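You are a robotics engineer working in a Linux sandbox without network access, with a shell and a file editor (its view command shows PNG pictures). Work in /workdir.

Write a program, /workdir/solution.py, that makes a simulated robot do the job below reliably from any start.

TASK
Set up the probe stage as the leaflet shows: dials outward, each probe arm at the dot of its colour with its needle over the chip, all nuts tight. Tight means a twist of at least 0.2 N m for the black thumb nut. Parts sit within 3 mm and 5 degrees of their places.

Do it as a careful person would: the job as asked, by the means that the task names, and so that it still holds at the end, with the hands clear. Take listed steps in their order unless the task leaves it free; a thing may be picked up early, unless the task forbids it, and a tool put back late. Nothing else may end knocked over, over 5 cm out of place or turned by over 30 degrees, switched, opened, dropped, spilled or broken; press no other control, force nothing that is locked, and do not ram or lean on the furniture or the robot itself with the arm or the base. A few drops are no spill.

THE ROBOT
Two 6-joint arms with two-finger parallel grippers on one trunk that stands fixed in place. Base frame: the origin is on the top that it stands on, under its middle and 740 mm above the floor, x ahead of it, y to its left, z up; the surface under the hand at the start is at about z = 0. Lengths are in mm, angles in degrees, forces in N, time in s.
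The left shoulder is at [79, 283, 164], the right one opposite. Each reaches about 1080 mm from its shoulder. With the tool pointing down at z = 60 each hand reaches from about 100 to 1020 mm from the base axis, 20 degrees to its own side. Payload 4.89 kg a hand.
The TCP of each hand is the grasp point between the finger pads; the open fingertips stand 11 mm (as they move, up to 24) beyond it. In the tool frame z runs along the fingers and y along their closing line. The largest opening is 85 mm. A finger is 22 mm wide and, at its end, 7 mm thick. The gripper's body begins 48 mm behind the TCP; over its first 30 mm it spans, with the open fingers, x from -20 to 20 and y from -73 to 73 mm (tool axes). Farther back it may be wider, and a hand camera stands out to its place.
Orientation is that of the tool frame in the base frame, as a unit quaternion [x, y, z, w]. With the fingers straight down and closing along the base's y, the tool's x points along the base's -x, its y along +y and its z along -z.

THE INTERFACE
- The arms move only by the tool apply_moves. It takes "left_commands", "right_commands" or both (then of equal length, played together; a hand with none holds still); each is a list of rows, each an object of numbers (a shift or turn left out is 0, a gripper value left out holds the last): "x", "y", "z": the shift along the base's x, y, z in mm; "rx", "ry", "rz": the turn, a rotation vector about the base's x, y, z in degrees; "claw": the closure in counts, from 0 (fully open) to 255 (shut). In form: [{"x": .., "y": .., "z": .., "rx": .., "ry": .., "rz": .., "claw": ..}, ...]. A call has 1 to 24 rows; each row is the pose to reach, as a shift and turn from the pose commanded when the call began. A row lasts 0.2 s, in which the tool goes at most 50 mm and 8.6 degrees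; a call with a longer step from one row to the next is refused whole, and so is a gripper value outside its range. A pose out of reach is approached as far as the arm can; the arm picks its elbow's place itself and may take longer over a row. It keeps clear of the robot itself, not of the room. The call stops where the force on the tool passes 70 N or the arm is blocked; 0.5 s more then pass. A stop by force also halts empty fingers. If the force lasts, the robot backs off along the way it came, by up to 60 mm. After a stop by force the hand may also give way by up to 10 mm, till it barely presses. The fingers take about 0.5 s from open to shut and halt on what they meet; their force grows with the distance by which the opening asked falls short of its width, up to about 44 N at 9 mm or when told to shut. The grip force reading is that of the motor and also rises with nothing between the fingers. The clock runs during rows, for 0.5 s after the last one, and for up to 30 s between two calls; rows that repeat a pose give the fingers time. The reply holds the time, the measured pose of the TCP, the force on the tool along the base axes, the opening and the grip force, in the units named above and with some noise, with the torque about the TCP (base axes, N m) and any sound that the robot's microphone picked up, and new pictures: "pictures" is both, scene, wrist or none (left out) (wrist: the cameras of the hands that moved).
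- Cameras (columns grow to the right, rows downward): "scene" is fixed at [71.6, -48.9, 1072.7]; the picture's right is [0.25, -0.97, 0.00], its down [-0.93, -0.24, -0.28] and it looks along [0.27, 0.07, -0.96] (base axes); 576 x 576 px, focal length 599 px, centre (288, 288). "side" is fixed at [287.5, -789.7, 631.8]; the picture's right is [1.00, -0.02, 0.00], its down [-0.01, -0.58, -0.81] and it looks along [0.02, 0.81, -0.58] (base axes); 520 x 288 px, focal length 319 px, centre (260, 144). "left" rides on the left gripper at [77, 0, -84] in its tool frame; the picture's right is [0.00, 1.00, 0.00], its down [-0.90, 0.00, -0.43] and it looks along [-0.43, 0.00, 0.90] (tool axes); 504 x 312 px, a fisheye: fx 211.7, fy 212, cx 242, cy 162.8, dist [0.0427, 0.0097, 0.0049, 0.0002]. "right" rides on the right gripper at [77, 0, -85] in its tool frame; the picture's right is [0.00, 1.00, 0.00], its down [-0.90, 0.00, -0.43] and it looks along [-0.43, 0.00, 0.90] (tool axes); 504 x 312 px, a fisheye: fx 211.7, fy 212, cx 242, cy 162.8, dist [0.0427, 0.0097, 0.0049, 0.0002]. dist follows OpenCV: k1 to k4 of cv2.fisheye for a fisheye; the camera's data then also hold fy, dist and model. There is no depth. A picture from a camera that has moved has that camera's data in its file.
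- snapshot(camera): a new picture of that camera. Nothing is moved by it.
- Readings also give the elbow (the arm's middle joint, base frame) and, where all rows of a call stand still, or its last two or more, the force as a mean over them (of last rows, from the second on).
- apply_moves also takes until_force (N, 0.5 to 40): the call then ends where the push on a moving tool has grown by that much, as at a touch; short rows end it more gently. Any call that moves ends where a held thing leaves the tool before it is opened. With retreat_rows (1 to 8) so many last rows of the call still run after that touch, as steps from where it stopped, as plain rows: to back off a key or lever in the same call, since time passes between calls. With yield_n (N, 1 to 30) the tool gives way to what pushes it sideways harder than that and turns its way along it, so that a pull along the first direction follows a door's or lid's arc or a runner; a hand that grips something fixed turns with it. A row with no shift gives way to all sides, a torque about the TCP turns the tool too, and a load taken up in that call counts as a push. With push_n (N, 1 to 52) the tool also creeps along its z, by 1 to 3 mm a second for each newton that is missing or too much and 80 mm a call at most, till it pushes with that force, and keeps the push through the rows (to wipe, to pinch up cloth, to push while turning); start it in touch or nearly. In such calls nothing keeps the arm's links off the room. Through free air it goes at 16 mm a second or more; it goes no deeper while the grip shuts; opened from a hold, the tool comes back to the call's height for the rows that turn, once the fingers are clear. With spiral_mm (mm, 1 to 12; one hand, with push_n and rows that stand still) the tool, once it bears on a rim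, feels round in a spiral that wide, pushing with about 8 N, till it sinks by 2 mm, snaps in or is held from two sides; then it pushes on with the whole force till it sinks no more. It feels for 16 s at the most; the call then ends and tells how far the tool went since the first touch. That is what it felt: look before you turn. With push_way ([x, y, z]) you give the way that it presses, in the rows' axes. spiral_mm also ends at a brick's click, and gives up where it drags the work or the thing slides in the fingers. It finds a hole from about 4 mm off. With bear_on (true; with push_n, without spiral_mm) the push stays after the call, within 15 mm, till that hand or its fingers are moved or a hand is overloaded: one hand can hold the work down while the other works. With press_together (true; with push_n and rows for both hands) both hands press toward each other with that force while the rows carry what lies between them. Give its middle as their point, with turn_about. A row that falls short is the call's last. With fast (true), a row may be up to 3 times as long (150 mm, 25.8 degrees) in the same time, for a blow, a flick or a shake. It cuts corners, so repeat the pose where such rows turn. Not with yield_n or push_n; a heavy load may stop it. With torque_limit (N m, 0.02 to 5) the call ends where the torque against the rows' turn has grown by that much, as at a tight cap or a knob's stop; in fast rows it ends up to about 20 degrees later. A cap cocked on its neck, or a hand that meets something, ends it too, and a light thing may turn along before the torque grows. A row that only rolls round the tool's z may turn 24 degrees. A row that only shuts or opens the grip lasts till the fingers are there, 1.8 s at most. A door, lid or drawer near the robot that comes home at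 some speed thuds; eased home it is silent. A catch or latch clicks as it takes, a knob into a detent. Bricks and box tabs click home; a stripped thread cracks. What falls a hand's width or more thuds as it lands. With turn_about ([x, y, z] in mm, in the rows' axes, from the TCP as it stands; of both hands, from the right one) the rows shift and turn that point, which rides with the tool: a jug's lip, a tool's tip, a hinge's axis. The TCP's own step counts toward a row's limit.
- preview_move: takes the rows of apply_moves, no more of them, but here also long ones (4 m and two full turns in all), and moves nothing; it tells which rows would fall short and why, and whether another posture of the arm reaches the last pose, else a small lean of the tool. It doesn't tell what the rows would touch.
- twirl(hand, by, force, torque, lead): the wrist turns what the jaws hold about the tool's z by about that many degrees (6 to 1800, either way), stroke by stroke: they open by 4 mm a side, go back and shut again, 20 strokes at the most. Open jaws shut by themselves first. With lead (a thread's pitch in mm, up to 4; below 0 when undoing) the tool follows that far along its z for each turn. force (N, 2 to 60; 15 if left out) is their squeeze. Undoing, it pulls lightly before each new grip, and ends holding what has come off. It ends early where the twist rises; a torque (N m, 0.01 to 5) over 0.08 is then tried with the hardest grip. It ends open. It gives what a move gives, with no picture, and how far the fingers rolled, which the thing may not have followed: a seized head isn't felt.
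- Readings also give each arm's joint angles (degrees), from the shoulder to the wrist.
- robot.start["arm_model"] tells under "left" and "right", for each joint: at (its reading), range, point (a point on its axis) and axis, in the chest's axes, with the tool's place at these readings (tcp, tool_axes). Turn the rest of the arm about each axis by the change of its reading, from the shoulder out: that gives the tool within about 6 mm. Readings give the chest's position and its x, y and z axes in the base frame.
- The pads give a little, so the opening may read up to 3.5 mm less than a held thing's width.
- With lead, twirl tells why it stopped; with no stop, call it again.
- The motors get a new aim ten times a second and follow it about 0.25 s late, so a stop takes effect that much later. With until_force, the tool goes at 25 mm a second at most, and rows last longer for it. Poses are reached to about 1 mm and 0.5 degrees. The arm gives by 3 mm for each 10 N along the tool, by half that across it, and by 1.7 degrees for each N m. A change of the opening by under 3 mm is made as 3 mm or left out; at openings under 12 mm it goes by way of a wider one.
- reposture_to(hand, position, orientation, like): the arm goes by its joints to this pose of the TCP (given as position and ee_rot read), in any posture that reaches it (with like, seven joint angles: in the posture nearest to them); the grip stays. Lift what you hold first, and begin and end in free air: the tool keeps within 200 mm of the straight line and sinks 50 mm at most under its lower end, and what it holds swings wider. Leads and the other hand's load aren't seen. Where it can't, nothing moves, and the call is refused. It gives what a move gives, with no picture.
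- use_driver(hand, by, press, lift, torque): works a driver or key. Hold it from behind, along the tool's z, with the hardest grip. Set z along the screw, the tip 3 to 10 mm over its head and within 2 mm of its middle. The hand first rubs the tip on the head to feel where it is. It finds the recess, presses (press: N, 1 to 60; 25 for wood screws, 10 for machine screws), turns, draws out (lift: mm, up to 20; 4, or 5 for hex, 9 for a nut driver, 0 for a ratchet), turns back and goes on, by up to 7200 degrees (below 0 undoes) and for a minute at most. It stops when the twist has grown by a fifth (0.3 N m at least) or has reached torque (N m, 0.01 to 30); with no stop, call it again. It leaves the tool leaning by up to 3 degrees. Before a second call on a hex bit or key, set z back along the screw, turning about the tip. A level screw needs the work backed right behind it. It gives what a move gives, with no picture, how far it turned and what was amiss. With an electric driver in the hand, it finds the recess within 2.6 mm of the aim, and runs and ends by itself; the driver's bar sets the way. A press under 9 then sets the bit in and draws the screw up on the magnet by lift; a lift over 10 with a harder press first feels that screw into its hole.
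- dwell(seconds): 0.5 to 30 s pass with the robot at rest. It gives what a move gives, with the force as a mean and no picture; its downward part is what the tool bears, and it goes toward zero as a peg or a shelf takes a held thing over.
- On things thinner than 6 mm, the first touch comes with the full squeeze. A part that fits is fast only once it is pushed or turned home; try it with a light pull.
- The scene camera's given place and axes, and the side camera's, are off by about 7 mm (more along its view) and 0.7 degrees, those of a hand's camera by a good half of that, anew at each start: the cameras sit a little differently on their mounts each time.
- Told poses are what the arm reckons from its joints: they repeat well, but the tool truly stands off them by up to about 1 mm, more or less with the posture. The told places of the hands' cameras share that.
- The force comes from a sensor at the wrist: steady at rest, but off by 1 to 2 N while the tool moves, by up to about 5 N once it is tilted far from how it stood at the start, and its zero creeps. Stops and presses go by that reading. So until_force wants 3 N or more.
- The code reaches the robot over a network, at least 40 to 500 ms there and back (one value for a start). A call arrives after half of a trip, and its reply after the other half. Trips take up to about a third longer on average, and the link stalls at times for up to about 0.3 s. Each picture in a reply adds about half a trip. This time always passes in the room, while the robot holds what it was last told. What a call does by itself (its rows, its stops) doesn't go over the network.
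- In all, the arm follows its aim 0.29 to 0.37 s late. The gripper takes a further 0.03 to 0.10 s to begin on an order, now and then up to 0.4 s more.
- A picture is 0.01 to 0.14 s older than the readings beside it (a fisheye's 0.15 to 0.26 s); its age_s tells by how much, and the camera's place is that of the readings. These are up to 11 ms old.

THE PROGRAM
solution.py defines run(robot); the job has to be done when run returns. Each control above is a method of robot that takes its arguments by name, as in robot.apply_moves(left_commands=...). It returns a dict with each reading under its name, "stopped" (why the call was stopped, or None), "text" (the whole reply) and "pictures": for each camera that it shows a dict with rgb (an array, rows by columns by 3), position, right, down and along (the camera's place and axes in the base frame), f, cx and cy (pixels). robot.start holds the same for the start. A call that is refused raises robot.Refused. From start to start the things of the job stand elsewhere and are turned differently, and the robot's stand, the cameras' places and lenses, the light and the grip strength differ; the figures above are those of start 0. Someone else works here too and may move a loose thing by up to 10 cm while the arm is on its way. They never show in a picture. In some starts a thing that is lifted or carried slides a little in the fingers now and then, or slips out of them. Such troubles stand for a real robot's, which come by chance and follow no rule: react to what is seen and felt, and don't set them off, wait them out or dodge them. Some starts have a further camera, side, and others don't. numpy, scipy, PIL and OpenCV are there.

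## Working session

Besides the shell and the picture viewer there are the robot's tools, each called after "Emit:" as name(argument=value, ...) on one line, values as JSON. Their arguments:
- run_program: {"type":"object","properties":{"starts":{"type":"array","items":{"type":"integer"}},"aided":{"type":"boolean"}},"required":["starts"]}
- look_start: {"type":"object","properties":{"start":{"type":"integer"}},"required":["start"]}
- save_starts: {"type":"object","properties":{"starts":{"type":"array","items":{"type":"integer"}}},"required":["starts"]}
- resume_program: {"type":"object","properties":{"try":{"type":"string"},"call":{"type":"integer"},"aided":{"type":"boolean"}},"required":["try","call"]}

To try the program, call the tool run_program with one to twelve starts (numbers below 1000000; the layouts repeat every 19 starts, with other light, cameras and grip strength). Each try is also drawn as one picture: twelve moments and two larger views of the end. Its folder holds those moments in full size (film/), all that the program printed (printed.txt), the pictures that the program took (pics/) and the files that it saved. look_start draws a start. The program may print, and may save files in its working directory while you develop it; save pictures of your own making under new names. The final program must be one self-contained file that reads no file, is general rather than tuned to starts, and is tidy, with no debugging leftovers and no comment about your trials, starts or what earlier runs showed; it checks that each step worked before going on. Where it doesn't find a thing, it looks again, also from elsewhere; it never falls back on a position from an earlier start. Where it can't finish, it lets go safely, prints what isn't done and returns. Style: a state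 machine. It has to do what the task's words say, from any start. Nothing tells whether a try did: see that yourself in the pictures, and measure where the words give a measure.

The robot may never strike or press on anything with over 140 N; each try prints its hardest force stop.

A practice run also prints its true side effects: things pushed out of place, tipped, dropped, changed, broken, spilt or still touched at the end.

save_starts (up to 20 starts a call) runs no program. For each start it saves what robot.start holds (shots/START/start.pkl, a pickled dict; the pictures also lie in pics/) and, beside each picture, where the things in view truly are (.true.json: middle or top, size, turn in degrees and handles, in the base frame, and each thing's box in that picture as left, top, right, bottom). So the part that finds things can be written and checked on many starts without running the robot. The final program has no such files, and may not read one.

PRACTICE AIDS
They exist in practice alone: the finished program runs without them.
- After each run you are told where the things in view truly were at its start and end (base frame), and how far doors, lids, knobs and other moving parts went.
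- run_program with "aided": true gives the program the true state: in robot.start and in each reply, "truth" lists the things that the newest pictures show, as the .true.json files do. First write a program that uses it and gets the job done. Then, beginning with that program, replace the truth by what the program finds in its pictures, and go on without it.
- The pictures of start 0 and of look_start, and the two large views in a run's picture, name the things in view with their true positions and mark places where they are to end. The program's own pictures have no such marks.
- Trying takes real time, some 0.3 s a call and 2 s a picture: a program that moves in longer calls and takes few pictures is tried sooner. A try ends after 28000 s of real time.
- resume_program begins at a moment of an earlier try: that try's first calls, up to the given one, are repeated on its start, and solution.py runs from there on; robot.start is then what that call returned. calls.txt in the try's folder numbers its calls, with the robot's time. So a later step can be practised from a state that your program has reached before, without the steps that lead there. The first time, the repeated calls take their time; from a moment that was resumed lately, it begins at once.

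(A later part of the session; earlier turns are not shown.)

```bash
cd /workdir; cat dev/src/60_job.py
```

```text
# --------------------------------------------------------------------------------------
# The job
# --------------------------------------------------------------------------------------

class Seat:
    """Where a part belongs, in the stage's frame; ledges are the heights over it at which the part may catch."""

    def __init__(self, kind, name, T, ledges):
        self.kind, self.name, self.pose, self.ledges = kind, name, T, ledges
        self.turns_freely = kind in (CHUCK, NUT)
        self.part, self.is_tight, self.is_done = None, False, False

    def poses(self, stage):
        return [stage @ self.pose @ pose(R=turn(Z, yaw)) for yaw in (range(0, 360, 30) if self.turns_freely else [0])]

    def misfit(self, stage, part):
        """How far a part is off sideways and in height, and by what angles it is tilted and turned."""
        T = inverse(stage @ self.pose) @ part.pose
        offset = apply(T, self.kind.centre) - self.kind.centre
        return math.hypot(*offset[:2]), offset[2], angle(T[:3, 2], Z), 0.0 if self.turns_freely else heading(T[:, 0])

    def holds(self, stage, part):
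        if part is None or part.kind is not self.kind:
            return False
        aside, above, tilt, twist = self.misfit(stage, part)
        lowest, highest = (-NUT_TRAVEL - 2.5, 3.5) if self.kind is NUT else (-2.5, 2.3)
        return (aside < 2.4 and lowest < above < highest and tilt < (10 if self.kind.is_round else 6)
                and abs(twist) < 4.5)


NUT_TRAVEL, NUT_PITCH, NUT_TORQUE = 7.5, 1.25, 0.3
THREAD_END = 69.0


def leaflet_steps(colours):
    """The seats, step by step as the leaflet lists them."""
    chuck = Seat(CHUCK, "the chuck", pose((0, 0, PLATE_TOP)), [8.0])
    carrier = Seat(CARRIER, "the chip carrier", pose((0, 0, PLATE_TOP + 12), turn(Z, -90)), [4.0])
    stations = []
    for direction, colour in zip(STATIONS, colours):
        stack = ((POSITIONER, PLATE_TOP, [PLATE_TOP + 6]), (PROBE_ARMS[colour], PLATE_TOP + 30, [PLATE_TOP + 34]),
                 (NUT, PLATE_TOP + 42 + NUT_TRAVEL, []))
        stations.append([Seat(kind, f"the {kind.name} at the {COLOUR_NAMES[colour]} dot", station_frame(direction, z),
                              [level - z for level in (STUD_TOP, THREAD_END, *guides) if level > z])
                         for kind, z, guides in stack])
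    return [[chuck], [carrier], *zip(*stations)]


def creeping(T, height, ledges):
    """Poses from a height straight down to a little under T, in short steps where a touch is likely."""
    way = []
    while height > -3.5:
        height -= np.clip(min(abs(height - 1 - ledge) for ledge in (*ledges, 0)) - 1.5, 1, 4)
        way.append(shifted(T, height * Z))
    return way


class Hold:
    """A part between the fingers of an arm."""

    SLIDES = list(itertools.product(((0, 0), (4, 0), (-4, 0), (0, 3.5)), (0, 9, -9, 20, -20)))

    def __init__(self, arm, kind, planned, slack):
        self.arm, self.kind, self.planned, self.slack = arm, kind, planned, slack
        self.grip, self.origin = planned, arm.pose

    @property
    def pose(self):
        return self.arm.pose @ inverse(self.grip.pose)

    @property
    def load(self):
        return apply(inverse(self.grip.pose), self.kind.feet)

    @property
    def is_firm(self):
        return -4.0 < self.arm.opening - self.grip.width < 2.5

    @property
    def has_slid(self):
        d = difference(self.planned.pose, self.grip.pose)
        return np.linalg.norm(d[:3]) > 4.5 or np.linalg.norm(d[3:5]) > 9

    def measure(self, bench):
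        """Looks where the part sits in the fingers; a slide straight along the line of sight is not believed."""
        if not self.is_firm:
            raise Setback(f"the {self.kind.name} has left the fingers")
        view, tool = self.arm.cell.view(self.arm), self.arm.pose
        search, fits = bench.search(self.kind, [view]), []
        pivot = tool @ pose((0, 0, fingertip(self.grip.width) - 4))
        sight = unit(apply(inverse(pivot), view.eye))
        for (aside, out), pitch in self.SLIDES:
            spreads = (0.6 if out else 2.0, 0.8, 1.2 if out else 0.4, 0.7, 3.0, 3.0 if self.kind is CARRIER else 0.7)
            start = nudged(pivot, (aside, 0, out, 0, pitch, 0)) @ inverse(pivot) @ self.pose
            fit = search.sharpen(start, spreads, (3, 2, 1.5, 1.5), tool[:3, :3])
            slide = (inverse(pivot) @ fit.pose @ inverse(self.pose) @ pivot)[:3, 3]
            unseen = abs(slide @ sight) - 1.4 * abs(slide @ np.cross(sight, Y))
            fits.append((fit.merit - 25 * bool(fits) - 40 * max(unseen - 1, 0), fit))
        best = max(fits, key=lambda item: item[0])[1]
        if best.support < 0.3:
            raise Setback(f"the {self.kind.name} is not seen where the fingers should hold it")
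        self.grip = Grip(inverse(best.pose) @ tool, self.grip.width, 0.0)
        return view

    def height_over(self, target):
        return self.pose[2, 3] - target[2, 3]

    def lower(self, target, ledges, force):
        """Takes the part straight down toward a pose until it touches something."""
        self.arm.follow(creeping(target @ self.grip.pose, self.height_over(target), ledges), until_force=force)
        if not self.is_firm:
            raise Setback(f"the {self.kind.name} has left the fingers")

    def sink(self, target, ledges):
        """Lowers the part and feels its way past what it catches on; tells whether it got home."""
        halfway = min(ledges[-1] / 2 + 0.2, 3)
        for _ in range(len(ledges) + 2):
            self.lower(target, ledges, 7)
            caught_at = self.height_over(target)
            if caught_at < halfway - 1.3:
                return True
            is_held = self.arm.cell.call("apply_moves", **self.arm.rows([self.arm.pose] * 2),
                                         push_n=9, spiral_mm=5, push_way=[0, 0, -1])
            if self.height_over(target) > caught_at - 1.5:
                return caught_at < halfway + bool(is_held)
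            target = shifted(self.pose, -self.height_over(target) * Z)
        return False

    def lift(self, distance):
        self.arm.move(steps(self.arm.pose, shifted(self.arm.pose, distance * Z), 10))


State = enum.Enum("State", "LOCATE CALIBRATE SURVEY CHOOSE SEARCH INSPECT APPROACH MAKE_ROOM GRASP CARRY SET_DOWN "
                           "INSERT CHECK TIGHTEN RECOVER REVIEW FINISH")


class Job:
    """The state machine: each state is the method of its name, and returns the next state."""

    MOST_SETBACKS, MOST_SURVEYS, USUAL_SET_DOWNS, MOST_STATES = 12, 3, 4, 600

    def __init__(self, robot):
        self.robot, self.cell = robot, Cell(robot)
        self.bench, self.steps = self.cell.bench, []
        self.open_seats, self.seat, self.part = [], None, None
        self.hold, self.planner, self.plan, self.target = None, None, None, None
        self.stage_in_doubt, self.lost_at, self.in_the_way, self.last_view = True, None, False, None
        self.setbacks, self.surveys, self.set_downs, self.troubles, self.banned = 0, 0, 0, [], []

    def run(self):
        state = State.LOCATE
        try:
            for _ in range(self.MOST_STATES):
                state = self.advance(state)
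                if state is State.FINISH:
                    break
        finally:
            self.finish()

    def advance(self, state):
        try:
            return getattr(self, state.name.lower())()
        except (Setback, self.robot.Refused) as setback:
            print(f"{state.name.lower()}: {setback}")
            self.count_setback()
            return State.RECOVER if self.setbacks < self.MOST_SETBACKS else State.FINISH

    def count_setback(self):
        """Counts the setbacks since the last part was fitted, and notes where they came about."""
        self.setbacks += 1
        if self.part is not None:
            self.troubles.append(self.part.centre)

    def locate(self):
        """Finds the stage."""
        for arm in self.cell.arms.values():
            if arm.pose[2, 3] < 335:
                arm.move(steps(arm.pose, shifted(arm.pose, (340 - arm.pose[2, 3]) * Z)))
        for hand, place in (("left", (290, 60, 300)), ("right", (290, -110, 320)), ("left", (290, 200, 330)),
                            ("right", (320, 0, 380))):
            arm = self.cell.active = self.cell.arms[hand]
            try:
                arm.travel(tool_pose(place), opening=FULL_OPENING)
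            except NoWay:
                continue
            stage = find_stage(arm.picture())
            if stage is not None:
                self.bench.place_stage(stage)
                self.cell.update_room()
                return State.CALIBRATE
        raise Setback("the stage is not in sight")

    def calibrate(self):
        """Measures the stage and how each camera sits on its mount, and reads the dots."""
        stages, all_pictures = [], []
        for arm in sorted(self.cell.arms.values(), key=lambda arm: arm is not self.cell.active):
            side, middle, pictures = SIDE[arm.hand], self.bench.stage[:3, 3], []
            facing = heading(middle - arm.linkage.base) + 15 * side
            for aside, yaw, height in ((0, -100, 135), (0, 0, 135), (0, 100, 135), (110, 60, 230),
                                       (0, 50, 170), (0, -50, 170)):
                if len(pictures) < 4:
                    try:
                        arm.travel(tool_pose(middle + [0, side * aside, height], facing + side * yaw),
                                   opening=FULL_OPENING)
                    except NoWay:
                        continue
                    pictures.append(arm.picture())
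            if len(pictures) < 3:
                raise NoWay(f"the {arm.hand} camera cannot look at the stage from enough sides")
            mount, stage, support = calibrate(pictures, self.bench.stage, self.bench.fitted_solids())
            if support < 0.45:
                raise Setback(f"the {arm.hand} camera's pictures do not agree on the stage")
            self.cell.active, arm.mount = arm, mount
            stages.append(stage)
            all_pictures += pictures
        self.bench.place_stage(between(*stages, 0.5))
        if not self.steps:
            self.bench.board = self.bench.stage
            self.steps = leaflet_steps(dot_colours(all_pictures, self.bench.stage))
        self.stage_in_doubt = False
        self.cell.update_room()
        return State.SURVEY

    def cover(self, spots, distance, views):
        """Adds views until each spot is seen from two sides."""
        for spot in spots:
            for _ in range(2):
                showing = [view for view in views
                           if view.picture.shows(spot[None], MAST + STAGE.core.at(self.bench.stage))[0]
                           and np.linalg.norm(view.eye - spot) < distance + 100 and angle(view.eye - spot, Z) < 48]
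                view = self.cell.look_at(spot, distance, (20, 5, 35), showing) if len(showing) < 2 else None
                if view is None:
                    break
                views.append(view)
        return views

    def survey(self):
        """Looks all over the bench for the parts; farther and closer if that has been in vain."""
        y0, side = self.bench.board[1, 3], SIDE[self.cell.active.hand]
        xs, ys = (((450, 320, 180, 40), (90, 230, 380)) if not self.surveys else
                  ((500, 380, 260, 130, 0, -100), (50, 190, 330, 480)))
        spots = [np.array([x, y0 + way * y, 15.0]) for way in (side, -side)
                 for row, y in enumerate(ys) for x in xs[::(-1) ** row]]
        spots = [spot + (PLATE.at(self.bench.stage).distance(spot)[0] < 10) * 50 * Z for spot in spots
                 if self.cell.furniture.distance(spot)[0] > 10
                 and all(np.linalg.norm((spot - arm.linkage.base)[:2]) > 110 for arm in self.cell.arms.values())]
        views = self.cover(spots, 300 - 25 * self.surveys, [])
        self.bench.loose = []
        self.bench.find_leaflet(views)
        reach = 520 + 120 * bool(self.surveys)
        self.bench.take_stock(views, (420 - reach, reach + 20, y0 - reach, y0 + reach))
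        self.cell.update_room()
        self.surveys += 1
        return State.CHOOSE

    def choose(self):
        """Picks the next part within the first step of the leaflet that is not done."""
        self.seat, self.part, self.in_the_way = None, None, False
        open_steps = ([seat for seat in step if not seat.is_done] for step in self.steps)
        self.open_seats = next(filter(None, open_steps), [])
        if not self.open_seats:
            return State.REVIEW
        self.seat = next((seat for seat in self.open_seats if seat.part), None)
        if self.seat:
            return State.CHECK
        parts = [part for part in self.bench.loose if any(seat.kind is part.kind for seat in self.open_seats)]
        if parts:
            self.part = min(parts, key=self.effort)
            return State.INSPECT
        return State.SURVEY if self.surveys < self.MOST_SURVEYS else State.FINISH

    def effort(self, part):
        """Near parts come first; those that lie badly, under others or where something went wrong come last."""
        others = sum((other.solids for other in self.bench.loose if other is not part), Solids())
        covered = not others.clears(apply(shifted(part.pose, 8 * Z), part.kind.cloud), 1)
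        return (np.linalg.norm(part.centre - self.cell.active.pose[:3, 3]) + 300 * (part.pose[2, 2] < 0.9)
                + 500 * covered + 400 * sum(np.linalg.norm(part.centre - place) < 40 for place in self.troubles))

    def search(self):
        """Looks round the place where a part was lost; if that was near the chip carrier, it needs a new check."""
        place, self.lost_at = np.r_[self.lost_at[:2], 0.0], None
        place[2] = self.bench.ground().under(place) + 12
        missing, views = sum(map(self.bench.missing, Bench.STOCK)), []
        for spots in ([place], circle(place, 100, 4)):
            self.cover(spots, 230, views)
            self.bench.take_stock(views, (place[0] - 190, place[0] + 190, place[1] - 190, place[1] + 190))
            if sum(map(self.bench.missing, Bench.STOCK)) < missing:
                break
        self.cell.update_room()
        if np.linalg.norm(place - self.bench.stage[:3, 3]) < 90:
            self.steps[1][0].is_done = False
        return State.CHOOSE

    def look_closely(self, part, views):
        """Adds close views until they leave no doubt about a part's pose; returns its sighting, or None."""
        found = None
        for count in range(len(views), 5):
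            from_side = part.kind.needle is not None and count % 2
            view = self.cell.look_at(part.centre, 170, (55, 45, 35) if from_side else (35, 20, 50), views,
                                     part.pose[:3, 0] if from_side else None)
            views += [view] if view else []
            if count > 0:
                found = self.bench.search(part.kind, views, part).around(part.centre, 14, [part.pose])
< truncated lines 305-321 >
...e, found)), None)
        if self.seat:
            self.seat.part = found
            return State.CHECK
        self.bench.revise(views, found)
        self.cell.update_room()
        return State.APPROACH

    def make_plan(self):
        seats = [T for seat in self.open_seats if seat.kind is self.part.kind and not self.in_the_way
                 for T in seat.poses(self.bench.stage)]
        self.planner = Planner(self.cell, self.part, seats, self.banned)
        return self.planner.shortest_plan(self.part.pose)

    def approach(self):
        """Brings the fingers before the part, by the best plan that the robot has room for."""
        for _ in range(6):
            self.plan = self.make_plan()
            if self.plan is None:
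                break
            arm, grip = self.plan.arm, self.plan.grip
            tool, self.cell.active = self.part.pose @ grip.pose, arm
            arm.set_opening(grip.width + self.plan.slack)
            try:
                arm.travel(backed(tool, HOVER), then=[tool, self.cell.lifted(tool, arm.opening)])
                return State.GRASP
            except NoWay:
                self.banned.append((arm, tool))
        return State.MAKE_ROOM

    def make_room(self):
        """Turns to a neighbour that may keep the fingers from the part, or else pushes the part into the open."""
        self.count_setback()
        cloud = apply(self.part.pose, self.part.kind.cloud)
        gaps = [(other.solids.distance(cloud).min(), other) for other in self.bench.loose if other is not self.part]
        gap, nearest = min(gaps, key=lambda item: item[0], default=(np.inf, None))
        is_hemmed_in = self.cell.elbow_room(self.part.centre) < 70
        if is_hemmed_in and self.shove():
            return State.SEARCH
        if gap < 45 and not self.in_the_way:
            self.part, self.in_the_way = nearest, True
            return State.INSPECT
        if not is_hemmed_in and self.shove():
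            return State.SEARCH
        self.banned = []
        raise Setback(f"there is no way to take the {self.part.kind.name}")

    def shove(self):
        """Slides the part along before the shut fingertips; tells whether there was a way to do so."""
        for arm, way in itertools.islice(self.planner.shoves(self.part.pose), 16):
            self.cell.active = arm
            arm.set_opening(0)
            try:
                arm.travel(backed(way[0], HOVER), then=way[::3] + [backed(way[-1], HOVER)])
            except NoWay:
                continue
            if arm.follow(steps(arm.pose, way[0], 4), until_force=5):
                raise Setback(f"the fingers touched something on their way to the {self.part.kind.name}")
            arm.follow(way[1:], until_force=10)
            self.lost_at = self.part.centre + (arm.pose - way[0])[:3, 3]
            self.bench.forget(self.part)
            loose = shifted(arm.pose, 4 * unit((way[0] - way[-1])[:3, 3] * [1, 1, 0]))
            arm.move([loose] + steps(loose, backed(loose, HOVER), 12))
            return True
        return False

    def grasp(self):
        """Takes the part and lifts it."""
        (_, arm, grip, slack), part = self.plan, self.part
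        spreads = (1.5, 1.5, 0.3, 0.3, 0.3, 0.1 if part.kind in (CHUCK, NUT) else 1.5)
        seen = self.bench.search(part.kind, [self.cell.view(arm)], part).sharpen(part.pose, spreads, (3, 2, 1.5, 1.5))
        if not seen.is_plausible or np.linalg.norm(seen.centre - part.centre) > 3.5:
            raise Setback(f"the {part.kind.name} is not where it was seen")
        tool = seen.pose @ grip.pose
        arm.move(steps(arm.pose, backed(tool, 25), 15))
        stopped = arm.follow(steps(arm.pose, tool, 3) + [tool], until_force=6)
        if stopped and np.linalg.norm(arm.pose[:3, 3] - tool[:3, 3]) > 2:
            self.banned.append((arm, tool))
            raise Setback(f"the fingers touched something on their way to the {part.kind.name}")
        arm.set_opening(grip.width - 1, 0)
        hold = Hold(arm, part.kind, grip, slack)
        if not hold.is_firm:
            self.banned.append((arm, tool))
            arm.set_opening(grip.width + slack)
            raise Setback(f"the fingers did not close on the {part.kind.name} as they should")
        self.hold = hold
        self.bench.forget(part)
        over_plate = PLATE.at(self.bench.stage).grown(15).distance(part.centre * [1, 1, 0])[0] < 0
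        height = max(LIFT, STUD_TOP + 12 - apply(part.pose, part.kind.feet)[:, 2].min()) if over_plate else LIFT
        arm.move(steps(arm.pose, self.cell.lifted(arm.pose, grip.width, height), 10))
        self.cell.update_room()
        return State.CARRY

    def carry(self):
        """Brings the part over its seat, or over a place from which it can be taken in a better way."""
        hold = self.hold
        hold.measure(self.bench)
        grip = hold.grip if hold.has_slid else hold.planned
        for is_seat, self.target, hold.slack in self.planner.destinations(hold.arm, grip, hold.pose, self.plan.moves):
            self.seat = self.seat_at(self.target) if is_seat else None
            hover = shifted(self.target, (self.seat.ledges[0] + 12 if is_seat else 18) * Z)
            try:
                tool = self.target @ hold.grip.pose
                hold.arm.travel(hover @ hold.grip.pose, hold.load, then=[tool, backed(tool, HOVER)])
            except NoWay:
                continue
            return State.INSERT if is_seat else State.SET_DOWN
        self.banned.append((hold.arm, hold.origin))
        raise NoWay(f"the {hold.kind.name} cannot be brought to its place as it is held")

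    def seat_at(self, T):
        return min((seat for seat in self.open_seats if seat.kind is self.hold.kind),
                   key=lambda seat: np.linalg.norm((self.bench.stage @ seat.pose - T)[:3, 3]))

    def let_go(self):
        """Opens the fingers and draws back; returns the part as it should lie now."""
        hold, self.hold = self.hold, None
        part = Sighting(hold.kind, hold.pose)
        self.bench.loose.append(part)
        hold.arm.set_opening(hold.grip.width + hold.slack)
        hold.arm.move(steps(hold.arm.pose, backed(hold.arm.pose, HOVER), 12) + [backed(hold.arm.pose, HOVER)])
        return part

    def set_down(self):
        """Puts the part down on the board."""
        hold = self.hold
        hold.measure(self.bench)
        hold.arm.move(steps(hold.arm.pose, shifted(self.target, 10 * Z) @ hold.grip.pose, 10))
        hold.lower(self.target, [], 4)
        self.part = self.let_go()
        self.cell.update_room()
        self.set_downs += 1
        if self.set_downs > self.USUAL_SET_DOWNS:
            self.banned.append((hold.arm, hold.origin))
            raise Setback(f"the {hold.kind.name} has had to be set down once more")
        return State.CHOOSE if self.in_the_way else State.INSPECT

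    def stage_as_seen(self, views):
        """The stage's pose by these views alone, which takes out most of the arm's own error."""
        held = self.hold.kind.solids.at(self.hold.pose).grown(1) if self.hold else Solids()
        others = self.bench.fitted_solids() + held
        stage, support = fit_pose([view.picture for view in views], STAGE, self.bench.stage,
                                  (1.5, 1.5, 0.3, 0.03, 0.03, 0.4), (4, 3, 2, 1.5, 1.5), others)
        if support < 0.33:
            self.stage_in_doubt = True
            raise Setback("the stage is not where it was")
        return stage

    def line_up(self):
        """Brings the part just above its pin, rim or stud; returns the pose that it is to be lowered to."""
        hold = self.hold
        for _ in range(3):
            view = hold.measure(self.bench)
            target = self.stage_as_seen([view]) @ inverse(self.bench.stage) @ self.target
            tool = shifted(target, (self.seat.ledges[0] + 6) * Z) @ hold.grip.pose
            if angle(tool[:3, 2], -Z) > Planner.STEEPEST_AT_SEAT + 15 or not hold.arm.fits(tool):
                raise Setback(f"the {hold.kind.name} has turned in the fingers")
            aside, twist = np.linalg.norm((tool - hold.arm.pose)[:2, 3]), difference(hold.arm.pose, tool)[3:]
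            hold.arm.move(steps(hold.arm.pose, tool, 8, 4) + [tool])
            if aside < 2 and np.linalg.norm(twist) < 3:
                break
        return target

    def insert(self):
        """Lowers the part into its seat, and lets go once it has sunk home."""
        hold, seat = self.hold, self.seat
        for _ in range(3):
            target = self.line_up()
            if hold.sink(target, seat.ledges):
                seat.part = self.let_go()
                self.last_view = self.cell.view(hold.arm)
                return State.CHECK
            hold.lift(max(seat.ledges[0] + 10 - hold.height_over(target), 5))
        raise Setback(f"{seat.name} does not go into its place")

    def check(self):
        """Sees whether the part sits as it should; if not, it counts as loose again."""
        seat, bench = self.seat, self.bench
        views, self.last_view = [self.last_view] if self.last_view else [], None
        found = self.look_closely(seat.part, views)
        stage = self.stage_as_seen(views)
        bench.place_stage(stage)
        bench.forget(seat.part)
        if not seat.holds(stage, found):
            self.lost_at, seat.part, seat.is_tight = None if found else seat.part.centre, None, False
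            bench.loose += [found] if found else []
            raise Setback(f"{seat.name} does not sit as it should")
        above = seat.misfit(stage, found)[1] if seat.kind is NUT else 0.0
        seat.part = Sighting(seat.kind, shifted(bench.stage @ seat.pose, above * Z))
        bench.fitted.append(seat.part)
        self.cell.update_room()
        if seat.kind is NUT and not (seat.is_tight and above < 2.3 - NUT_TRAVEL):
            return State.TIGHTEN
        seat.is_done, self.setbacks, self.surveys, self.set_downs, self.banned = True, 0, 0, 0, []
        return State.CHOOSE

    def reach_nut(self):
        """Puts the open fingers of one hand round the nut on its stud; returns the arm."""
        place = apply(self.seat.part.pose, (0, 0, 5 + fingertip(26)))
        options = []
        for arm, yaw in itertools.product(self.cell.arms.values(), range(0, 360, 30)):
            sweep = [tool_pose(place, yaw + roll) for roll in range(-120, 121, 60)]
            options.append((arm.cramp(sweep, margin=-180) + 10 * (arm is not self.cell.active)
                            + arm.cramp(sweep[2:3], 20) + 0.02 * abs(wrap(yaw - lean_and_yaw(arm.pose)[1])),
                            arm, sweep))
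        for _, arm, sweep in sorted(options, key=lambda option: option[0])[:4]:
            try:
                arm.travel(backed(sweep[2], 30), opening=40, then=sweep[2:3], beside=sweep)
            except NoWay:
                continue
            search = self.bench.search(NUT, [self.cell.view(arm)], self.seat.part)
            nut = search.sharpen(self.seat.part.pose, (1.5, 1.5, 0.2, 0.1, 0.1, 0.1), (3, 2, 1.5, 1.5))
            if not nut.is_plausible:
                raise Setback(f"{self.seat.name} is not where it was seen")
            tool = shifted(sweep[2], (nut.centre - self.seat.part.centre) * [1, 1, 0])
            if arm.follow(steps(arm.pose, tool, 4) + [tool], until_force=6):
                raise Setback("the fingers touched something on their way to the nut")
            return arm
        raise NoWay(f"no hand can get at {self.seat.name}")

    def tighten(self):
        """Screws the nut down until the wrist feels the twist that is asked for."""
        seat = self.seat
        was_stuck, seat.is_tight = seat.is_tight, False
        arm = self.reach_nut()
        top = arm.pose[2, 3]
        if was_stuck:
            self.count_setback()
            self.cell.call("twirl", hand=arm.hand, by=-240, force=15, lead=-NUT_PITCH)
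        for _ in range(6):
            stopped = self.cell.call("twirl", hand=arm.hand, by=1200, force=15, torque=NUT_TORQUE, lead=NUT_PITCH)
            if stopped or top - arm.pose[2, 3] > NUT_TRAVEL + 2:
                break
        seat.is_tight = bool(stopped) and "rose to the torque" in stopped
        seat.part.pose = shifted(seat.part.pose, (arm.pose[2, 3] - top) * Z)
        arm.set_opening(40)
        arm.move(steps(arm.pose, backed(arm.pose, HOVER), 12) + [backed(arm.pose, HOVER)])
        if not seat.is_tight:
            raise Setback(f"{seat.name} has not come tight")
        self.last_view = self.cell.view(arm)
        return State.CHECK

    def recover(self):
        """Gets the hand free and empty, so that the step can begin anew."""
        hold, arm, self.last_view = self.hold, self.cell.active, None
        if hold and hold.is_firm:
            self.put_back()
        elif hold:
            self.hold, self.lost_at = None, hold.pose[:3, 3]
            arm.set_opening(hold.grip.width + hold.slack)
        if not self.cell.skyline.clears(apply(arm.pose, hand_points(0.0)[0]), 0):
            arm.follow(steps(arm.pose, backed(arm.pose, 40), 10), until_force=15)
        self.cell.update_room()
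        if self.stage_in_doubt:
            return State.LOCATE
        return State.CHOOSE if self.lost_at is None else State.SEARCH

    def put_back(self):
        """Sets the held part down on a free place, else where it came from, else where the hand is."""
        hold, failed = self.hold, self.hold.pose
        places = Planner(self.cell, Sighting(hold.kind, failed), [], []).destinations(hold.arm, hold.grip, failed, 1)
        for tool in [T @ hold.grip.pose for _, T, _ in places] + [hold.origin]:
            try:
                hold.arm.travel(shifted(tool, 25 * Z), hold.load, then=[tool])
                break
            except NoWay:
                continue
        height = apply(hold.pose, hold.kind.feet)[:, 2].min()
        hold.lower(shifted(hold.pose, -height * Z), [BOARD_TOP, PLATE_TOP], 4)
        self.let_go()

    def review(self):
        """Takes a last look at the chip carrier and at the nuts, which hold all the rest."""
        for seat in (*self.steps[1], *self.steps[-1]):
            views = []
            found = self.look_closely(seat.part, views)
            seat.is_done = seat.holds(self.stage_as_seen(views), found)
        return State.FINISH

    def finish(self):
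        """Lets go of whatever is held, takes both hands clear and tells what is not done."""
        for action in [self.put_back] * bool(self.hold) + [arm.withdraw for arm in self.cell.arms.values()]:
            try:
                action()
            except (Setback, self.robot.Refused) as setback:
                print(f"finish: {setback}")
        undone = ([seat.name for step in self.steps for seat in step if not seat.is_done] if self.steps else
                  ["everything"])
        print("Not done: " + ", ".join(undone) if undone else "The probe stage is set up and all nuts are tight.")


def run(robot):
    Job(robot).run()
```

```bash
cd /workdir; cat dev/src/35_kit.py dev/src/44_stage.py; cat dev/shots.py; cat dev/harness.py dev/stop_early.py
```

```text
# --------------------------------------------------------------------------------------
# The kit. A part's frame lies at the foot of its bore, with x pointing outward
# --------------------------------------------------------------------------------------

BOARD_TOP, PLATE_TOP, STUD_TOP = 8.0, 26.0, 80.0
STATIONS = (58.0, 122.0, -122.0, -58.0)
STUD_RADIUS, DOT_RADIUS = 82.0, 122.0


def station_frame(direction, height=0.0):
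    return pose(R=turn(Z, direction)) @ pose((STUD_RADIUS, 0, height))


def stage_model():
    """The base plate, in a frame on the table under its centre pin."""
    z = PLATE_TOP
    solids = box((-94.5, -129.5, 0), (94.5, 129.5, z)) + cylinder((0, 0, z), (0, 0, z + 8), 5)
    edges = [loop(rectangle(-94.1, 94.1, -129, 129, z), 0, 8), ring((0, 0, z + 8), 4.2),
             loop(rectangle(-89.3, -76.7, -25, 25, z), -1)]
    barrels = []
    for direction in STATIONS:
        T = station_frame(direction)
        fittings = cylinder((0, 0, z), (0, 0, STUD_TOP - 1), 3)
        marks = [ring((DOT_RADIUS - STUD_RADIUS, 0, z), 7, -1), ring((0, 0, STUD_TOP), 2)]
        for end in (1, -1):
            outer, inner, short, top = 26.3 * end, 23.6 * end, 16.3 * end, z + 7
            fittings += box((outer, -18.3, z), (inner, 18.3, top))
            marks += [line((outer, -18.3, top), (outer, 18.3, top), end * X),
                      line((inner, -15.6, top), (inner, 15.6, top))]
            for side in (1, -1):
                fittings += box((outer, 18.3 * side, z), (short, 15.6 * side, top))
                marks.append(line((outer, 18.3 * side, top), (short, 18.3 * side, top), side * Y, 5))
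        solids += fittings.at(T)
        edges.append(moved_edges(np.vstack(marks), T))
        barrels.append((apply(T, (0, 0, 64)), apply(T, (0, 0, 76)), 3, 0))
    return Model(solids, edges, barrels)


def board_solids():
    """The kit board with the rests for the probe arms, in the stage's frame."""
    solids = box((-108, -380, -10), (212, 380, BOARD_TOP))
    for x, y in itertools.product((-23, -76), (-256, -220, 220, 256)):
        solids += box((x - 12, y - 4, 0), (x + 12, y + 4, 16))
    return solids


def disc(radius, z0, z1):
    return cylinder((0, 0, z0), (0, 0, z1), radius)


def upright_edges(x0, x1, half_width, height):
    return [line((x, y, 0), (x, y, height)) for x in (x0, x1) for y in (-half_width, half_width)]


def round_flanks(radius, z0, z1):
    return [(pose((0, 0, (z0 + z1) / 2), turn(Z, way)), (0, radius, (z1 - z0) / 2)) for way in range(0, 180, 15)]


def box_flanks(centre, x, y, z):
    return [(pose(centre), (x, y, z)), (pose(centre, turn(X, 90)), (x, z, y))]


def chuck_kind():
    wall = Solids()
    for direction in range(0, 360, 20):
        wall += box((19.3, -4.4, 12), (26.4, 4.4, 16)).at(pose(R=turn(Z, direction)))
    edges = [ring((0, 0, 0), 26.8), ring((0, 0, 16), 26.5), ring((0, 0, 16), 19.3), ring((0, 0, 12), 19.2),
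             ring((0, 0, -0.1), 5.5, 1)]
    pieces = [(disc(26.8, 0, 12) + wall, YELLOW, 0.5), (disc(5.5, -0.1, 1), BLACK, 1)]
    return Kind("chuck", pieces, edges, [((0, 0, 0), (0, 0, 16), 26.8, 0)], centre=(0, 0, 8), ups=[Z, -Z, X],
                twins=[turn(X, 180)], patch=([YELLOW], 14, 26), flanks=round_flanks(26.8, 0, 16), is_round=True)


def carrier_kind():
    edges = [ring((0, 0, 0), 18), ring((0, 0, 13), 18), loop(rectangle(-11.5, 11.5, -11.5, 11.5, 14.2), 1),
             loop(rectangle(-5.8, 5.8, -5.8, 5.8, 15), -1)]
    pieces = [(disc(18, 0, 13), PALE, 1), (box((-11.5, -11.5, 13), (11.5, 11.5, 14.2)), BLACK, 2),
              (box((-5.8, -5.8, 14), (5.8, 5.8, 15)), PALE, 0.3)]
    return Kind("chip carrier", pieces, edges, [((0, 0, 0), (0, 0, 13), 18, 0)], centre=(0, 0, 7), ups=[Z, -Z, X],
                twins=[turn(X, 180), turn(Z, 45)], patch=([PALE, BLACK], 13, 17), flanks=round_flanks(18, 0, 13),
                is_round=True)


def positioner_kind():
    dial = (26.3, 0, 20), (34.8, 0, 20)
    body = box((-22, -14, 0), (22, 14, 30))
    edges = [loop(rectangle(-22, 22, -14, 14, 0)), loop(rectangle(-22.1, 22.1, -14.1, 14.1, 10.4), 0, 8),
             ring(dial[0], 6.5, 1, X, 2), ring(dial[1], 6.5, 1, X, 2)]
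    edges += [ring((0, 0, z), 3.7, 1, weight=3) for z in (-0.1, 30.1)] + upright_edges(-22, 22, 14, 34)
    for side in (1, -1):
        body += box((-22, 7.8 * side, 30), (22, 14 * side, 34))
        edges += [loop(rectangle(-22, 22, 7.8 * side, 14 * side, 34)),
                  line((22 * side, -6.5, 30), (22 * side, 6.5, 30))]
    pieces = [(body, PALE, 1), (cylinder(*dial, 6.5), BLACK, 3), (disc(3.7, -0.1, 30.1), BLACK, 5)]
    return Kind("positioner", pieces, edges, [(*dial, 6.5, 1)], centre=(0, 0, 17), ups=[Z, Y, -Y, X, -Z],
                twins=[turn(axis, 180) for axis in (X, Y, Z)] + [turn(X, 90), turn(X, -90)],
                patch=([PALE], 32, 16), flanks=box_flanks((0, 0, 17), 22, 14, 17))


def arm_kind(colour):
    rod, needle = ((-26, 0, 7), (-62.5, 0, 7)), np.array([(-62.5, 0, 7), (-76, 0, -2.5)])
    edges = [loop(rectangle(-26, 22, -6, 6, z)) for z in (0, 12)] + upright_edges(-26, 22, 6, 12)
    edges += [ring((0, 0, z), 3.65, 1, weight=3) for z in (-0.1, 12.1)] + [line((-62.5, -1, 7), (-62.5, 1, 7))]
    pieces = [(box((-26, -6, 0), (22, 6, 12)), colour, 1), (cylinder(*rod, 1.75), YELLOW, 2),
              (disc(3.65, -0.1, 12.1), BLACK, 4), (cylinder(*needle, 0.5), PALE, 0.01)]
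    return Kind(f"{COLOUR_NAMES[colour]} probe arm", pieces, edges, [(*rod, 1.75, 0)], centre=(-2, 0, 6),
                ups=[Z, Y, -Y, -X, -Z], twins=[turn(X, roll) for roll in (90, 180, 270)], patch=([colour], 11, 9),
                flanks=box_flanks((-2, 0, 6), 24, 6, 6), needle=needle)


def nut_kind():
    edges = [ring((0, 0, 4), 12.8, 1), ring((0, 0, 13.5), 12.8), ring((0, 0, 0), 7.5), ring((0, 0, 14), 4.8, -1),
             ring((0, 0, 14.1), 3, 1), ring((0, 0, -0.1), 3, 1, weight=2)]
    pieces = [(disc(12.8, 4, 13.5) + disc(7.5, 0, 4), BLACK, 2), (disc(4.8, 13, 14), YELLOW, 6),
              (disc(3, 13.5, 14.1), BLACK, 1)]
    barrels = [((0, 0, 4), (0, 0, 13.5), 12.8, 1), ((0, 0, 0), (0, 0, 4), 7.5, 1)]
    return Kind("thumb nut", pieces, edges, barrels, centre=(0, 0, 8.5), ups=[Z, -Z, X], twins=[turn(X, 180)],
                patch=([BLACK, YELLOW], 12, 13), flanks=round_flanks(12.8, 4, 13.5), is_round=True)


CHUCK, CARRIER, POSITIONER, NUT = chuck_kind(), carrier_kind(), positioner_kind(), nut_kind()
PROBE_ARMS = {colour: arm_kind(colour) for colour in COLOUR_NAMES}
CHIP_SQUARES = np.array([(s * x, s * y, 15) for s in (1, -1) for x, y in ((-1.4, 4.3), (1.4, 1.4), (4.3, -1.4))])
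STAGE = stage_model()
STUD_AXES = np.array([station_frame(way, z)[:3, 3] for way in STATIONS for z in np.arange(PLATE_TOP, STUD_TOP, 1.0)])
PLATE = box((-94.5, -129.5, 0), (94.5, 129.5, PLATE_TOP))
BOARD = board_solids()
TABLE = box((-400, -1200, -100), (1200, 1200, 0))
BACK_WALL = box((705, -1200, 0), (900, 1200, 900))


def leaflet_space(y0, y1):
    """The wedge that the leaflet takes up, leaning back behind the board."""
    return box((0, y0, -20), (250, y1, 318)).at(pose((488, 0, 0), turn(Y, 26)))


# --------------------------------------------------------------------------------------
# Finding the stage, and the cameras' places on their mounts
# --------------------------------------------------------------------------------------

def level_grid(x0, x1, y0, y1, z, spacing):
    xs, ys = np.meshgrid(np.arange(x0, x1, spacing), np.arange(y0, y1, spacing))
    return np.stack([xs, ys, np.full(xs.shape, z)], axis=-1)


def yellowness(rgb):
    return np.log((rgb[..., :2].min(axis=-1) + 8) / (rgb[..., 2] + 8))


def find_stage(picture):
    """Looks for a dark rectangle of the plate's size with a yellow label at its front."""
    spacing = 3.0
    grid = level_grid(90, 560, -450, 450, PLATE_TOP, spacing)
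    shown = picture.shows(grid.reshape(-1, 3), margin=4).reshape(grid.shape[:2])
    rgb = picture.sample(picture.project(grid))
    brightness, grey = rgb.mean(axis=2), np.abs(np.log((rgb[..., 0] + 8) / (rgb[..., 1] + 8))) < 0.2
    best, best_support = None, 0.3
    for share in (0.7, 0.6, 0.5):
        dark = shown & grey & (brightness < share * np.percentile(brightness[shown], 80))
        dark = ndimage.binary_fill_holes(ndimage.binary_closing(dark, iterations=1))
        dark = cv2.morphologyEx(dark.astype(np.uint8), cv2.MORPH_OPEN, np.ones((13, 13)))
        for contour in cv2.findContours(dark, cv2.RETR_EXTERNAL, cv2.CHAIN_APPROX_SIMPLE)[0]:
            centre, size, yaw = cv2.minAreaRect(contour)
            if np.abs(np.sort(size) * spacing - [190, 260]).max() > 35:
                continue
            yaw += 90 * (size[0] > size[1])
            guesses = [pose((*(grid[0, 0, :2] + np.multiply(centre, spacing)), 0), turn(Z, yaw + half))
                       for half in (0, 180)]
            label = level_grid(-92, -72, -20, 20, PLATE_TOP, 2.0)
            guess = max(guesses, key=lambda T: yellowness(picture.sample(picture.project(apply(T, label)))).mean())
            T, support = fit_pose([picture], STAGE, guess, (10, 10, 10, 1, 1, 5), (8, 6, 4, 3, 2, 1.5))
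            if support > best_support:
                best, best_support = pose((*T[:2, 3], 0), turn(Z, heading(T[:, 0]))), support
    return best


def calibrate(pictures, stage, others):
    """The camera's offset on its mount and the stage's pose, from pictures of the stage."""
    def poses(x, picture):
        return nudged(picture.told, x[:6]), nudged(stage, [x[6], x[7], 0, 0, 0, x[8]])

    x, support, _ = fit_edges(pictures, STAGE, poses, (5, 5, 8, 1, 1, 1, 8, 8, 3),
                              (12, 9, 7, 5, 4, 3, 2, 1.5, 1.5), others)
    return x[:6], poses(x, pictures[0])[1], support


def dot_colours(pictures, stage):
    """The colour of the dot at each station."""
    hues = np.zeros((len(STATIONS), 3))
    for (i, direction), picture in itertools.product(enumerate(STATIONS), pictures):
        dot = apply(stage @ pose(R=turn(Z, direction)), circle((DOT_RADIUS, 0, PLATE_TOP), 3, 8))
        rgb = np.log(picture.sample(picture.project(dot[picture.shows(dot, STAGE.core.at(stage))])) + 8)
        hues[i] += (rgb - rgb.mean(axis=1, keepdims=True)).sum(axis=0)
    ideal = unit([(2, -1, -1), (-1, 0, 1), (1, 1, -2), (-1, 1.5, -0.5)])
    return max(itertools.permutations(COLOUR_NAMES), key=lambda order: (unit(hues) * ideal[list(order)]).sum())


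# helpers to re-load harness shots: exec after the solution's source
import pickle, glob
np.set_printoptions(precision=2, suppress=True, linewidth=200)
KINDS = {k.name: k for k in Bench.STOCK}
def load(run): return pickle.load(open('/workdir/runs/%s/shots.pkl' % run, 'rb'))
def pic(s):
    d = dict(s['data']); d['rgb'] = cv2.imdecode(d['rgb'], 1)
    return Picture(d, s['tool'], s['opening'], s['mount'], s['spheres'])
def view(s): return View(pic(s), bench_of(s))
def bench_of(s):
    b = Bench(); b.stage = s['stage']; b.board = s.get('board', s['stage'])
    b.loose = [Sighting(KINDS[n], T) for n, T in s['loose']]; b.fitted = [Sighting(KINDS[n], T) for n, T in s['fitted']]
    return b
def crop(p, point, r=45, zoom=4, draw=()):
    img = cv2.resize(np.clip(p.image, 0, 255).astype(np.uint8), None, fx=zoom, fy=zoom, interpolation=cv2.INTER_CUBIC)
    for model, T, col in draw:
        pts, tan = model.outline(apply(inverse(T), p.eye[:3, 3]))[:2]
        for a, b in zip(p.project(apply(T, pts - 0.6 * tan)), p.project(apply(T, pts + 0.6 * tan))):
            cv2.line(img, tuple(((a + .5) * zoom).astype(int).tolist()), tuple(((b + .5) * zoom).astype(int).tolist()), col, 1)
    c = (p.project(np.array([point], float))[0] * zoom).astype(int); R = r * zoom
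    img = cv2.copyMakeBorder(img, R, R, R, R, cv2.BORDER_CONSTANT); c = np.clip(c, 0, np.array(img.shape[1::-1]) - 2 * R)
    return img[c[1]:c[1] + 2 * R, c[0]:c[0] + 2 * R]
def sheet(imgs, cols=3, name='/tmp/v.png'):
    imgs = list(imgs); imgs += [np.zeros_like(imgs[0])] * (-len(imgs) % cols)
    cv2.imwrite(name, np.vstack([np.hstack(imgs[i:i + cols]) for i in range(0, len(imgs), cols)])[..., ::-1])

# ---- development harness ----
import pickle, time, traceback, zlib
np.set_printoptions(precision=1, suppress=True, linewidth=200)
_LOG = open('log.txt', 'w'); _SHOTS = []; _J = [None]; _T0 = time.time(); _STATE = ['']; _N = [0]
def log(*a):
    c = _J[0].cell.readings['clock'] if _J[0] else 0
    _print('%6.1f' % c, *a, file=_LOG, flush=True)
_print = print
def fmt(T): return '%s yaw %.1f tilt %.1f' % (T[:3, 3], heading(T[:, 0]), angle(T[:3, 2], Z))
_call = Cell.call
def call(self, name, **kw):
    stopped = _call(self, name, **kw); r = self.readings
    h = kw.get('hand') or ('left' if 'left_commands' in kw else 'right')
    opts = {k: v for k, v in kw.items() if 'commands' not in k and k != 'hand'}
    rows = kw.get(h + '_commands', [])
    extra = [t[:200] for t in r['text'].split('\n') if not t.startswith(('left_', 'right_', 'chest', 'clock', 'stopped', 'truth')) and 'joints allow' not in t and not t.startswith(('head pan', 'stops so far')) and t]
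    if opts or stopped or extra or len(rows) <= 2 or VERBOSE:
        log('    ', name[:5], h[0], len(rows), opts, np.array(r[h + '_position']), 'F', np.array(r[h + '_force']), 'o', r[h + '_opening'], (stopped or '')[:200], extra or '')
    return stopped
VERBOSE = False
Cell.call = call
def picture(self):
    o = self.cell.robot.snapshot(camera=self.hand); data = o['pictures'][self.hand]; sp = self.blinds(self.posture(self.pose)); j = _J[0]
    d = dict(data); d['rgb'] = cv2.imencode('.png', np.asarray(data['rgb'], np.uint8))[1]
    _SHOTS.append(dict(tag=_STATE[0], hand=self.hand, data=d, tool=self.pose, opening=self.opening, spheres=sp, truth=o.get('truth'), mount=self.mount,
                       clock=self.cell.readings['clock'], stage=j.bench.stage, board=j.bench.board, loose=[(p.kind.name, p.pose) for p in j.bench.loose],
                       fitted=[(p.kind.name, p.pose) for p in j.bench.fitted], part=j.part and (j.part.kind.name, j.part.pose),
                       hold=j.hold and (j.hold.kind.name, j.hold.grip.pose, j.hold.planned.pose, j.hold.grip.width), seat=j.seat and (j.seat.kind.name, j.seat.pose)))
    p = Picture(data, self.pose, self.opening, self.mount, sp); p.index = len(_SHOTS) - 1
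    return p
Arm.picture = picture
_MID = {CHUCK: (0, 0, 8), CARRIER: (0, 0, 7.5), POSITIONER: (6.5, 0, 17), NUT: (0, 0, 7), **{k: (-27, 0, 4.5) for k in PROBE_ARMS.values()}}
def truth_of(kind, T):
    tr = [t for t in (_SHOTS[-1]['truth'] or []) if kind.name in t['name']]
    if not tr: return ''
    m = apply(T, _MID[kind]); t = min(tr, key=lambda t: np.linalg.norm(m - t['centre']))
    return '| err %s yaw %.0f/%.0f tilt %.0f/%.0f' % (m - t['centre'], heading(T[:, 0]), t['yaw'], angle(T[:3, 2], Z), t['tilt'])
_advance = Job.advance
def advance(self, state):
    _J[0] = self; _STATE[0] = state.name; t = time.process_time()
    log(state.name, self.seat.name if self.seat else self.part.kind.name if self.part else '', '#%d' % len(_SHOTS)) if state is not State.CHOOSE else None
    nxt = _advance(self, state)
    if state in (State.SURVEY, State.SEARCH):
        log('   missing', {k.name: self.bench.missing(k) for k in Bench.STOCK if self.bench.missing(k)})
        if state is State.SURVEY: log('   ', ' '.join('%s(%.0f,%.0f,t%.0f)' % (p.kind.name[:3], *p.centre[:2], angle(p.pose[:3, 2], Z)) for p in self.bench.loose))
    if time.process_time() - t > 8: log('   cpu %.0f' % (time.process_time() - t))
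    if nxt is State.RECOVER: _N[0] += 1
    if STOP(self, state): return State.FINISH
    return nxt
def STOP(job, state): return False
Job.advance = advance
def print(*a): _print(*a); log('!!', *a)
_look = Job.look_closely
def look_closely(self, part, views):
    f = _look(self, part, views)
    log('   seen in', [v.picture.index for v in views], *(('%s sup %.2f share %.2f lead %.0f' % (fmt(f.pose), f.support, f.share, f.lead), truth_of(f.kind, f.pose)) if f else ('nothing',)))
    return f
Job.look_closely = look_closely
_plan = Job.make_plan
def make_plan(self):
    r = _plan(self)
    if r:
        moves, arm, g, sl = r; T = self.part.pose @ g.pose
        log('   plan', moves, arm.hand, 'lean %.0f/%.0f yaw %.0f tip %s cost %.0f slack %.0f' % (angle(T[:3, 2], -Z), angle(g.pose[:3, 2], -Z), lean_and_yaw(T)[1], apply(g.pose, (0, 0, fingertip(g.width))), g.cost, sl))
    return r
Job.make_plan = make_plan
_sharpen = Search.sharpen
def sharpen(self, T, *a, **k):
    s = _sharpen(self, T, *a, **k); _LAST.append(s); del _LAST[:-40]
    if _STATE[0] in ('GRASP', 'TIGHTEN'): log('   hover #%d shift %s yaw %.1f sup %.2f share %.2f' % (len(_SHOTS) - 1, s.centre - apply(T, self.kind.centre), wrap(heading(s.pose[:, 0]) - heading(T[:, 0])), s.support, s.share), truth_of(self.kind, s.pose))
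    return s
_LAST = []
Search.sharpen = sharpen
_measure = Hold.measure
def measure(self, bench):
    del _LAST[:]
    v = _measure(self, bench); tool = self.arm.pose
    s = min(_LAST, key=lambda s: np.abs(s.pose - self.pose).max())
    a, b = inverse(self.planned.pose), inverse(self.grip.pose)
    log('   in hand #%d fit %d shift %s turn %s sup %.2f' % (len(_SHOTS) - 1, _LAST.index(s), apply(b, self.kind.centre) - apply(a, self.kind.centre), turn_vector(b[:3, :3] @ a[:3, :3].T), s.support), truth_of(self.kind, self.pose))
    return v
Hold.measure = measure
_fit_pose = fit_pose
def fit_pose(pictures, model, T, *a):
    r = _fit_pose(pictures, model, T, *a)
    if _STATE[0] != 'LOCATE': log('   stage', r[0][:3, 3], 'd', difference(T, r[0])[[0, 1, 5]], 'sup %.2f' % r[1])
    return r
_calibrate = calibrate
def calibrate(*a):
    r = _calibrate(*a); log('   mount', r[0], 'stage', fmt(r[1]), 'sup %.2f' % r[2]); return r
_lower = Hold.lower
def lower(self, T, *a):
    _lower(self, T, *a); log('   lowered: off', (self.pose - T)[:3, 3], 'yaw %.1f' % wrap(heading(self.pose[:, 0]) - heading(T[:, 0])), 'target', T[:3, 3])
Hold.lower = lower
_misfit = Seat.misfit
def misfit(self, *a):
    r = _misfit(self, *a)
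    if _STATE[0] != 'INSPECT': log('   misfit', np.array(r))
    return r
Seat.misfit = misfit
_allows = Arm.allows
def allows(self, way, then=()):
    r = _allows(self, way, then)
    if not r:
        picked = [way[i] for i in sorted(set(np.linspace(len(way) - 1, 0, 24 - len(then)).round().astype(int)))]
        try: t = self.cell.robot.preview_move(**self.rows([*picked, *then]))["text"]
        except Exception as e: t = str(e)
        log('   preview refused', self.hand, self.pose[:3, 3], way[-1][:3, 3], 'other', self.other.pose[:3, 3], t[:300].replace('\n', ' '))
    return r
Arm.allows = allows
_run = run
def run(robot):
    try: _run(robot)
    except Exception: log(traceback.format_exc()); _print(traceback.format_exc()[-600:])
    pickle.dump(_SHOTS, open('shots.pkl', 'wb')); _print('sim %.0f s, real %.0f s, %d pictures' % (_J[0].cell.readings['clock'], time.time() - _T0, len(_SHOTS)))
def STOP(job, state): return (job.cell.readings['clock'] > 3200 or _N[0] >= 10) and state in (State.CHOOSE, State.RECOVER)
```

```bash
cd /workdir; sed -n 295,330p dev/src/60_job.py; grep -n "" runs/022_start3815/log.txt | sed -n '/MAKE_ROOM/,$p' | cut -c1-260 | head -90
```

```text
    def look_closely(self, part, views):
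        """Adds close views until they leave no doubt about a part's pose; returns its sighting, or None."""
        found = None
        for count in range(len(views), 5):
            from_side = part.kind.needle is not None and count % 2
            view = self.cell.look_at(part.centre, 170, (55, 45, 35) if from_side else (35, 20, 50), views,
                                     part.pose[:3, 0] if from_side else None)
            views += [view] if view else []
            if count > 0:
                found = self.bench.search(part.kind, views, part).around(part.centre, 14, [part.pose])
                if view is None or (found.lead > 30 if found else count > 1):
                    break
        return found

    def inspect(self):
        """Measures the chosen part, and sees whether its neighbours still lie as they did."""
        views = []
        found = self.look_closely(self.part, views)
        self.bench.forget(self.part)
        if found is None or any(found.overlaps(other) for other in self.bench.fitted):
            self.lost_at = self.part.centre
            raise Setback(f"the {self.part.kind.name} is no longer there")
        self.part = found
        self.bench.loose = [other for other in self.bench.loose
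                            if not (other.kind is found.kind and other.overlaps(found))]
        self.bench.loose.append(found)
        self.seat = next((seat for seat in self.open_seats if seat.holds(self.bench.stage, found)), None)
        if self.seat:
            self.seat.part = found
            return State.CHECK
        self.bench.revise(views, found)
        self.cell.update_room()
        return State.APPROACH

    def make_plan(self):
        seats = [T for seat in self.open_seats if seat.kind is self.part.kind and not self.in_the_way
257: 602.1 MAKE_ROOM yellow probe arm #92
258: 605.1      apply l 1 {} [ 109.5 -241.7   92.7] F [-0.1  0.8  0. ] o 0.0  
259: 611.4      apply l 12 {'until_force': 5} [ 159.7 -347.9   29.3] F [-0.9 -1.1  0.6] o 0.0  
260: 616.6      apply l 22 {'until_force': 10} [  97.  -285.7   25.8] F [-0.8 -1.4  0.3] o 0.0  
261: 618.4 SEARCH yellow probe arm #92
262: 626.2    missing {}
263: 626.2 INSPECT yellow probe arm #94
264: 637.7    seen in [94, 95, 96] [ 183.4 -108.6   26.3] yaw 88.2 tilt 115.0 sup 0.72 share 0.23 lead 36 | err [141.6 116.4  17.6] yaw 88/-35 tilt 115/1
265: 637.7 APPROACH yellow probe arm #97
266: 637.7 MAKE_ROOM yellow probe arm #97
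267: 640.5      apply l 1 {} [ 176.8 -136.8  127.9] F [0.7 1.  0.6] o 0.0  
268: 651.3      apply l 12 {'until_force': 5} [ 188.6 -150.7   53.3] F [0.1 1.4 0.7] o 0.0  
269: 656.5      apply l 22 {'until_force': 10} [188.2 -62.2  52.9] F [-0.4  2.   0.4] o 0.0  
270: 658.4 SEARCH yellow probe arm #97
271: 665.2    missing {}
272: 665.2 INSPECT yellow probe arm #99
273: 701.9    seen in [99, 100, 101, 102, 103] [ 191.7 -109.7   15. ] yaw 90.5 tilt 5.3 sup 0.65 share 0.05 lead 4 | err [146.5 115.3  13.1] yaw 90/-35 tilt 5/1
274: 701.9 APPROACH yellow probe arm #104
275: 701.9 MAKE_ROOM yellow probe arm #104
276: 701.9 !! make_room: there is no way to take the yellow probe arm
277: 701.9 RECOVER yellow probe arm #104
278: 701.9 INSPECT yellow probe arm #104
279: 734.6    seen in [104, 105, 106, 107, 108] [ 190.9 -109.9   14.7] yaw 90.1 tilt 0.0 sup 0.59 share 0.07 lead 11 | err [146.  115.1  13.2] yaw 90/-35 tilt 0/1
280: 734.6 APPROACH yellow probe arm #109
281: 734.6 MAKE_ROOM yellow probe arm #109
282: 734.6 !! make_room: there is no way to take the yellow probe arm
283: 734.6 RECOVER yellow probe arm #109
284: 734.6 INSPECT yellow probe arm #109
285: 766.8    seen in [109, 110, 111, 112, 113] [ 192.1 -109.9   15.2] yaw 90.1 tilt 6.2 sup 0.66 share 0.08 lead 4 | err [146.7 115.1  13.4] yaw 90/-35 tilt 6/1
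286: 766.8 APPROACH yellow probe arm #114
287: 766.8 MAKE_ROOM yellow probe arm #114
288: 766.8 !! make_room: there is no way to take the yellow probe arm
289: 766.8 RECOVER yellow probe arm #114
290: 766.8 INSPECT yellow probe arm #114
291: 798.9    seen in [114, 115, 116, 117, 118] [ 191.8 -109.8   15.1] yaw 90.0 tilt 5.0 sup 0.68 share 0.09 lead 2 | err [146.4 115.2  13.5] yaw 90/-35 tilt 5/1
292: 798.9 APPROACH yellow probe arm #119
293: 798.9 MAKE_ROOM yellow probe arm #119
294: 798.9 !! make_room: there is no way to take the yellow probe arm
295: 798.9 RECOVER yellow probe arm #119
296: 798.9 INSPECT yellow probe arm #119
297: 830.9    seen in [119, 120, 121, 122, 123] [ 191.5 -109.8   15.1] yaw 90.1 tilt 4.3 sup 0.67 share 0.09 lead 10 | err [146.3 115.1  13.4] yaw 90/-35 tilt 4/1
298: 830.9 APPROACH yellow probe arm #124
299: 830.9 MAKE_ROOM yellow probe arm #124
300: 830.9 !! make_room: there is no way to take the yellow probe arm
301: 839.9      apply l 1 {} [430.3 286.1 370. ] F [-0.8  0.4  0.3] o 85.3  
302: 847.1 !! Not done: the yellow probe arm at the yellow dot, the thumb nut at the red dot, the thumb nut at the yellow dot, the thumb nut at the green dot, the thumb nut at the blue dot
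```

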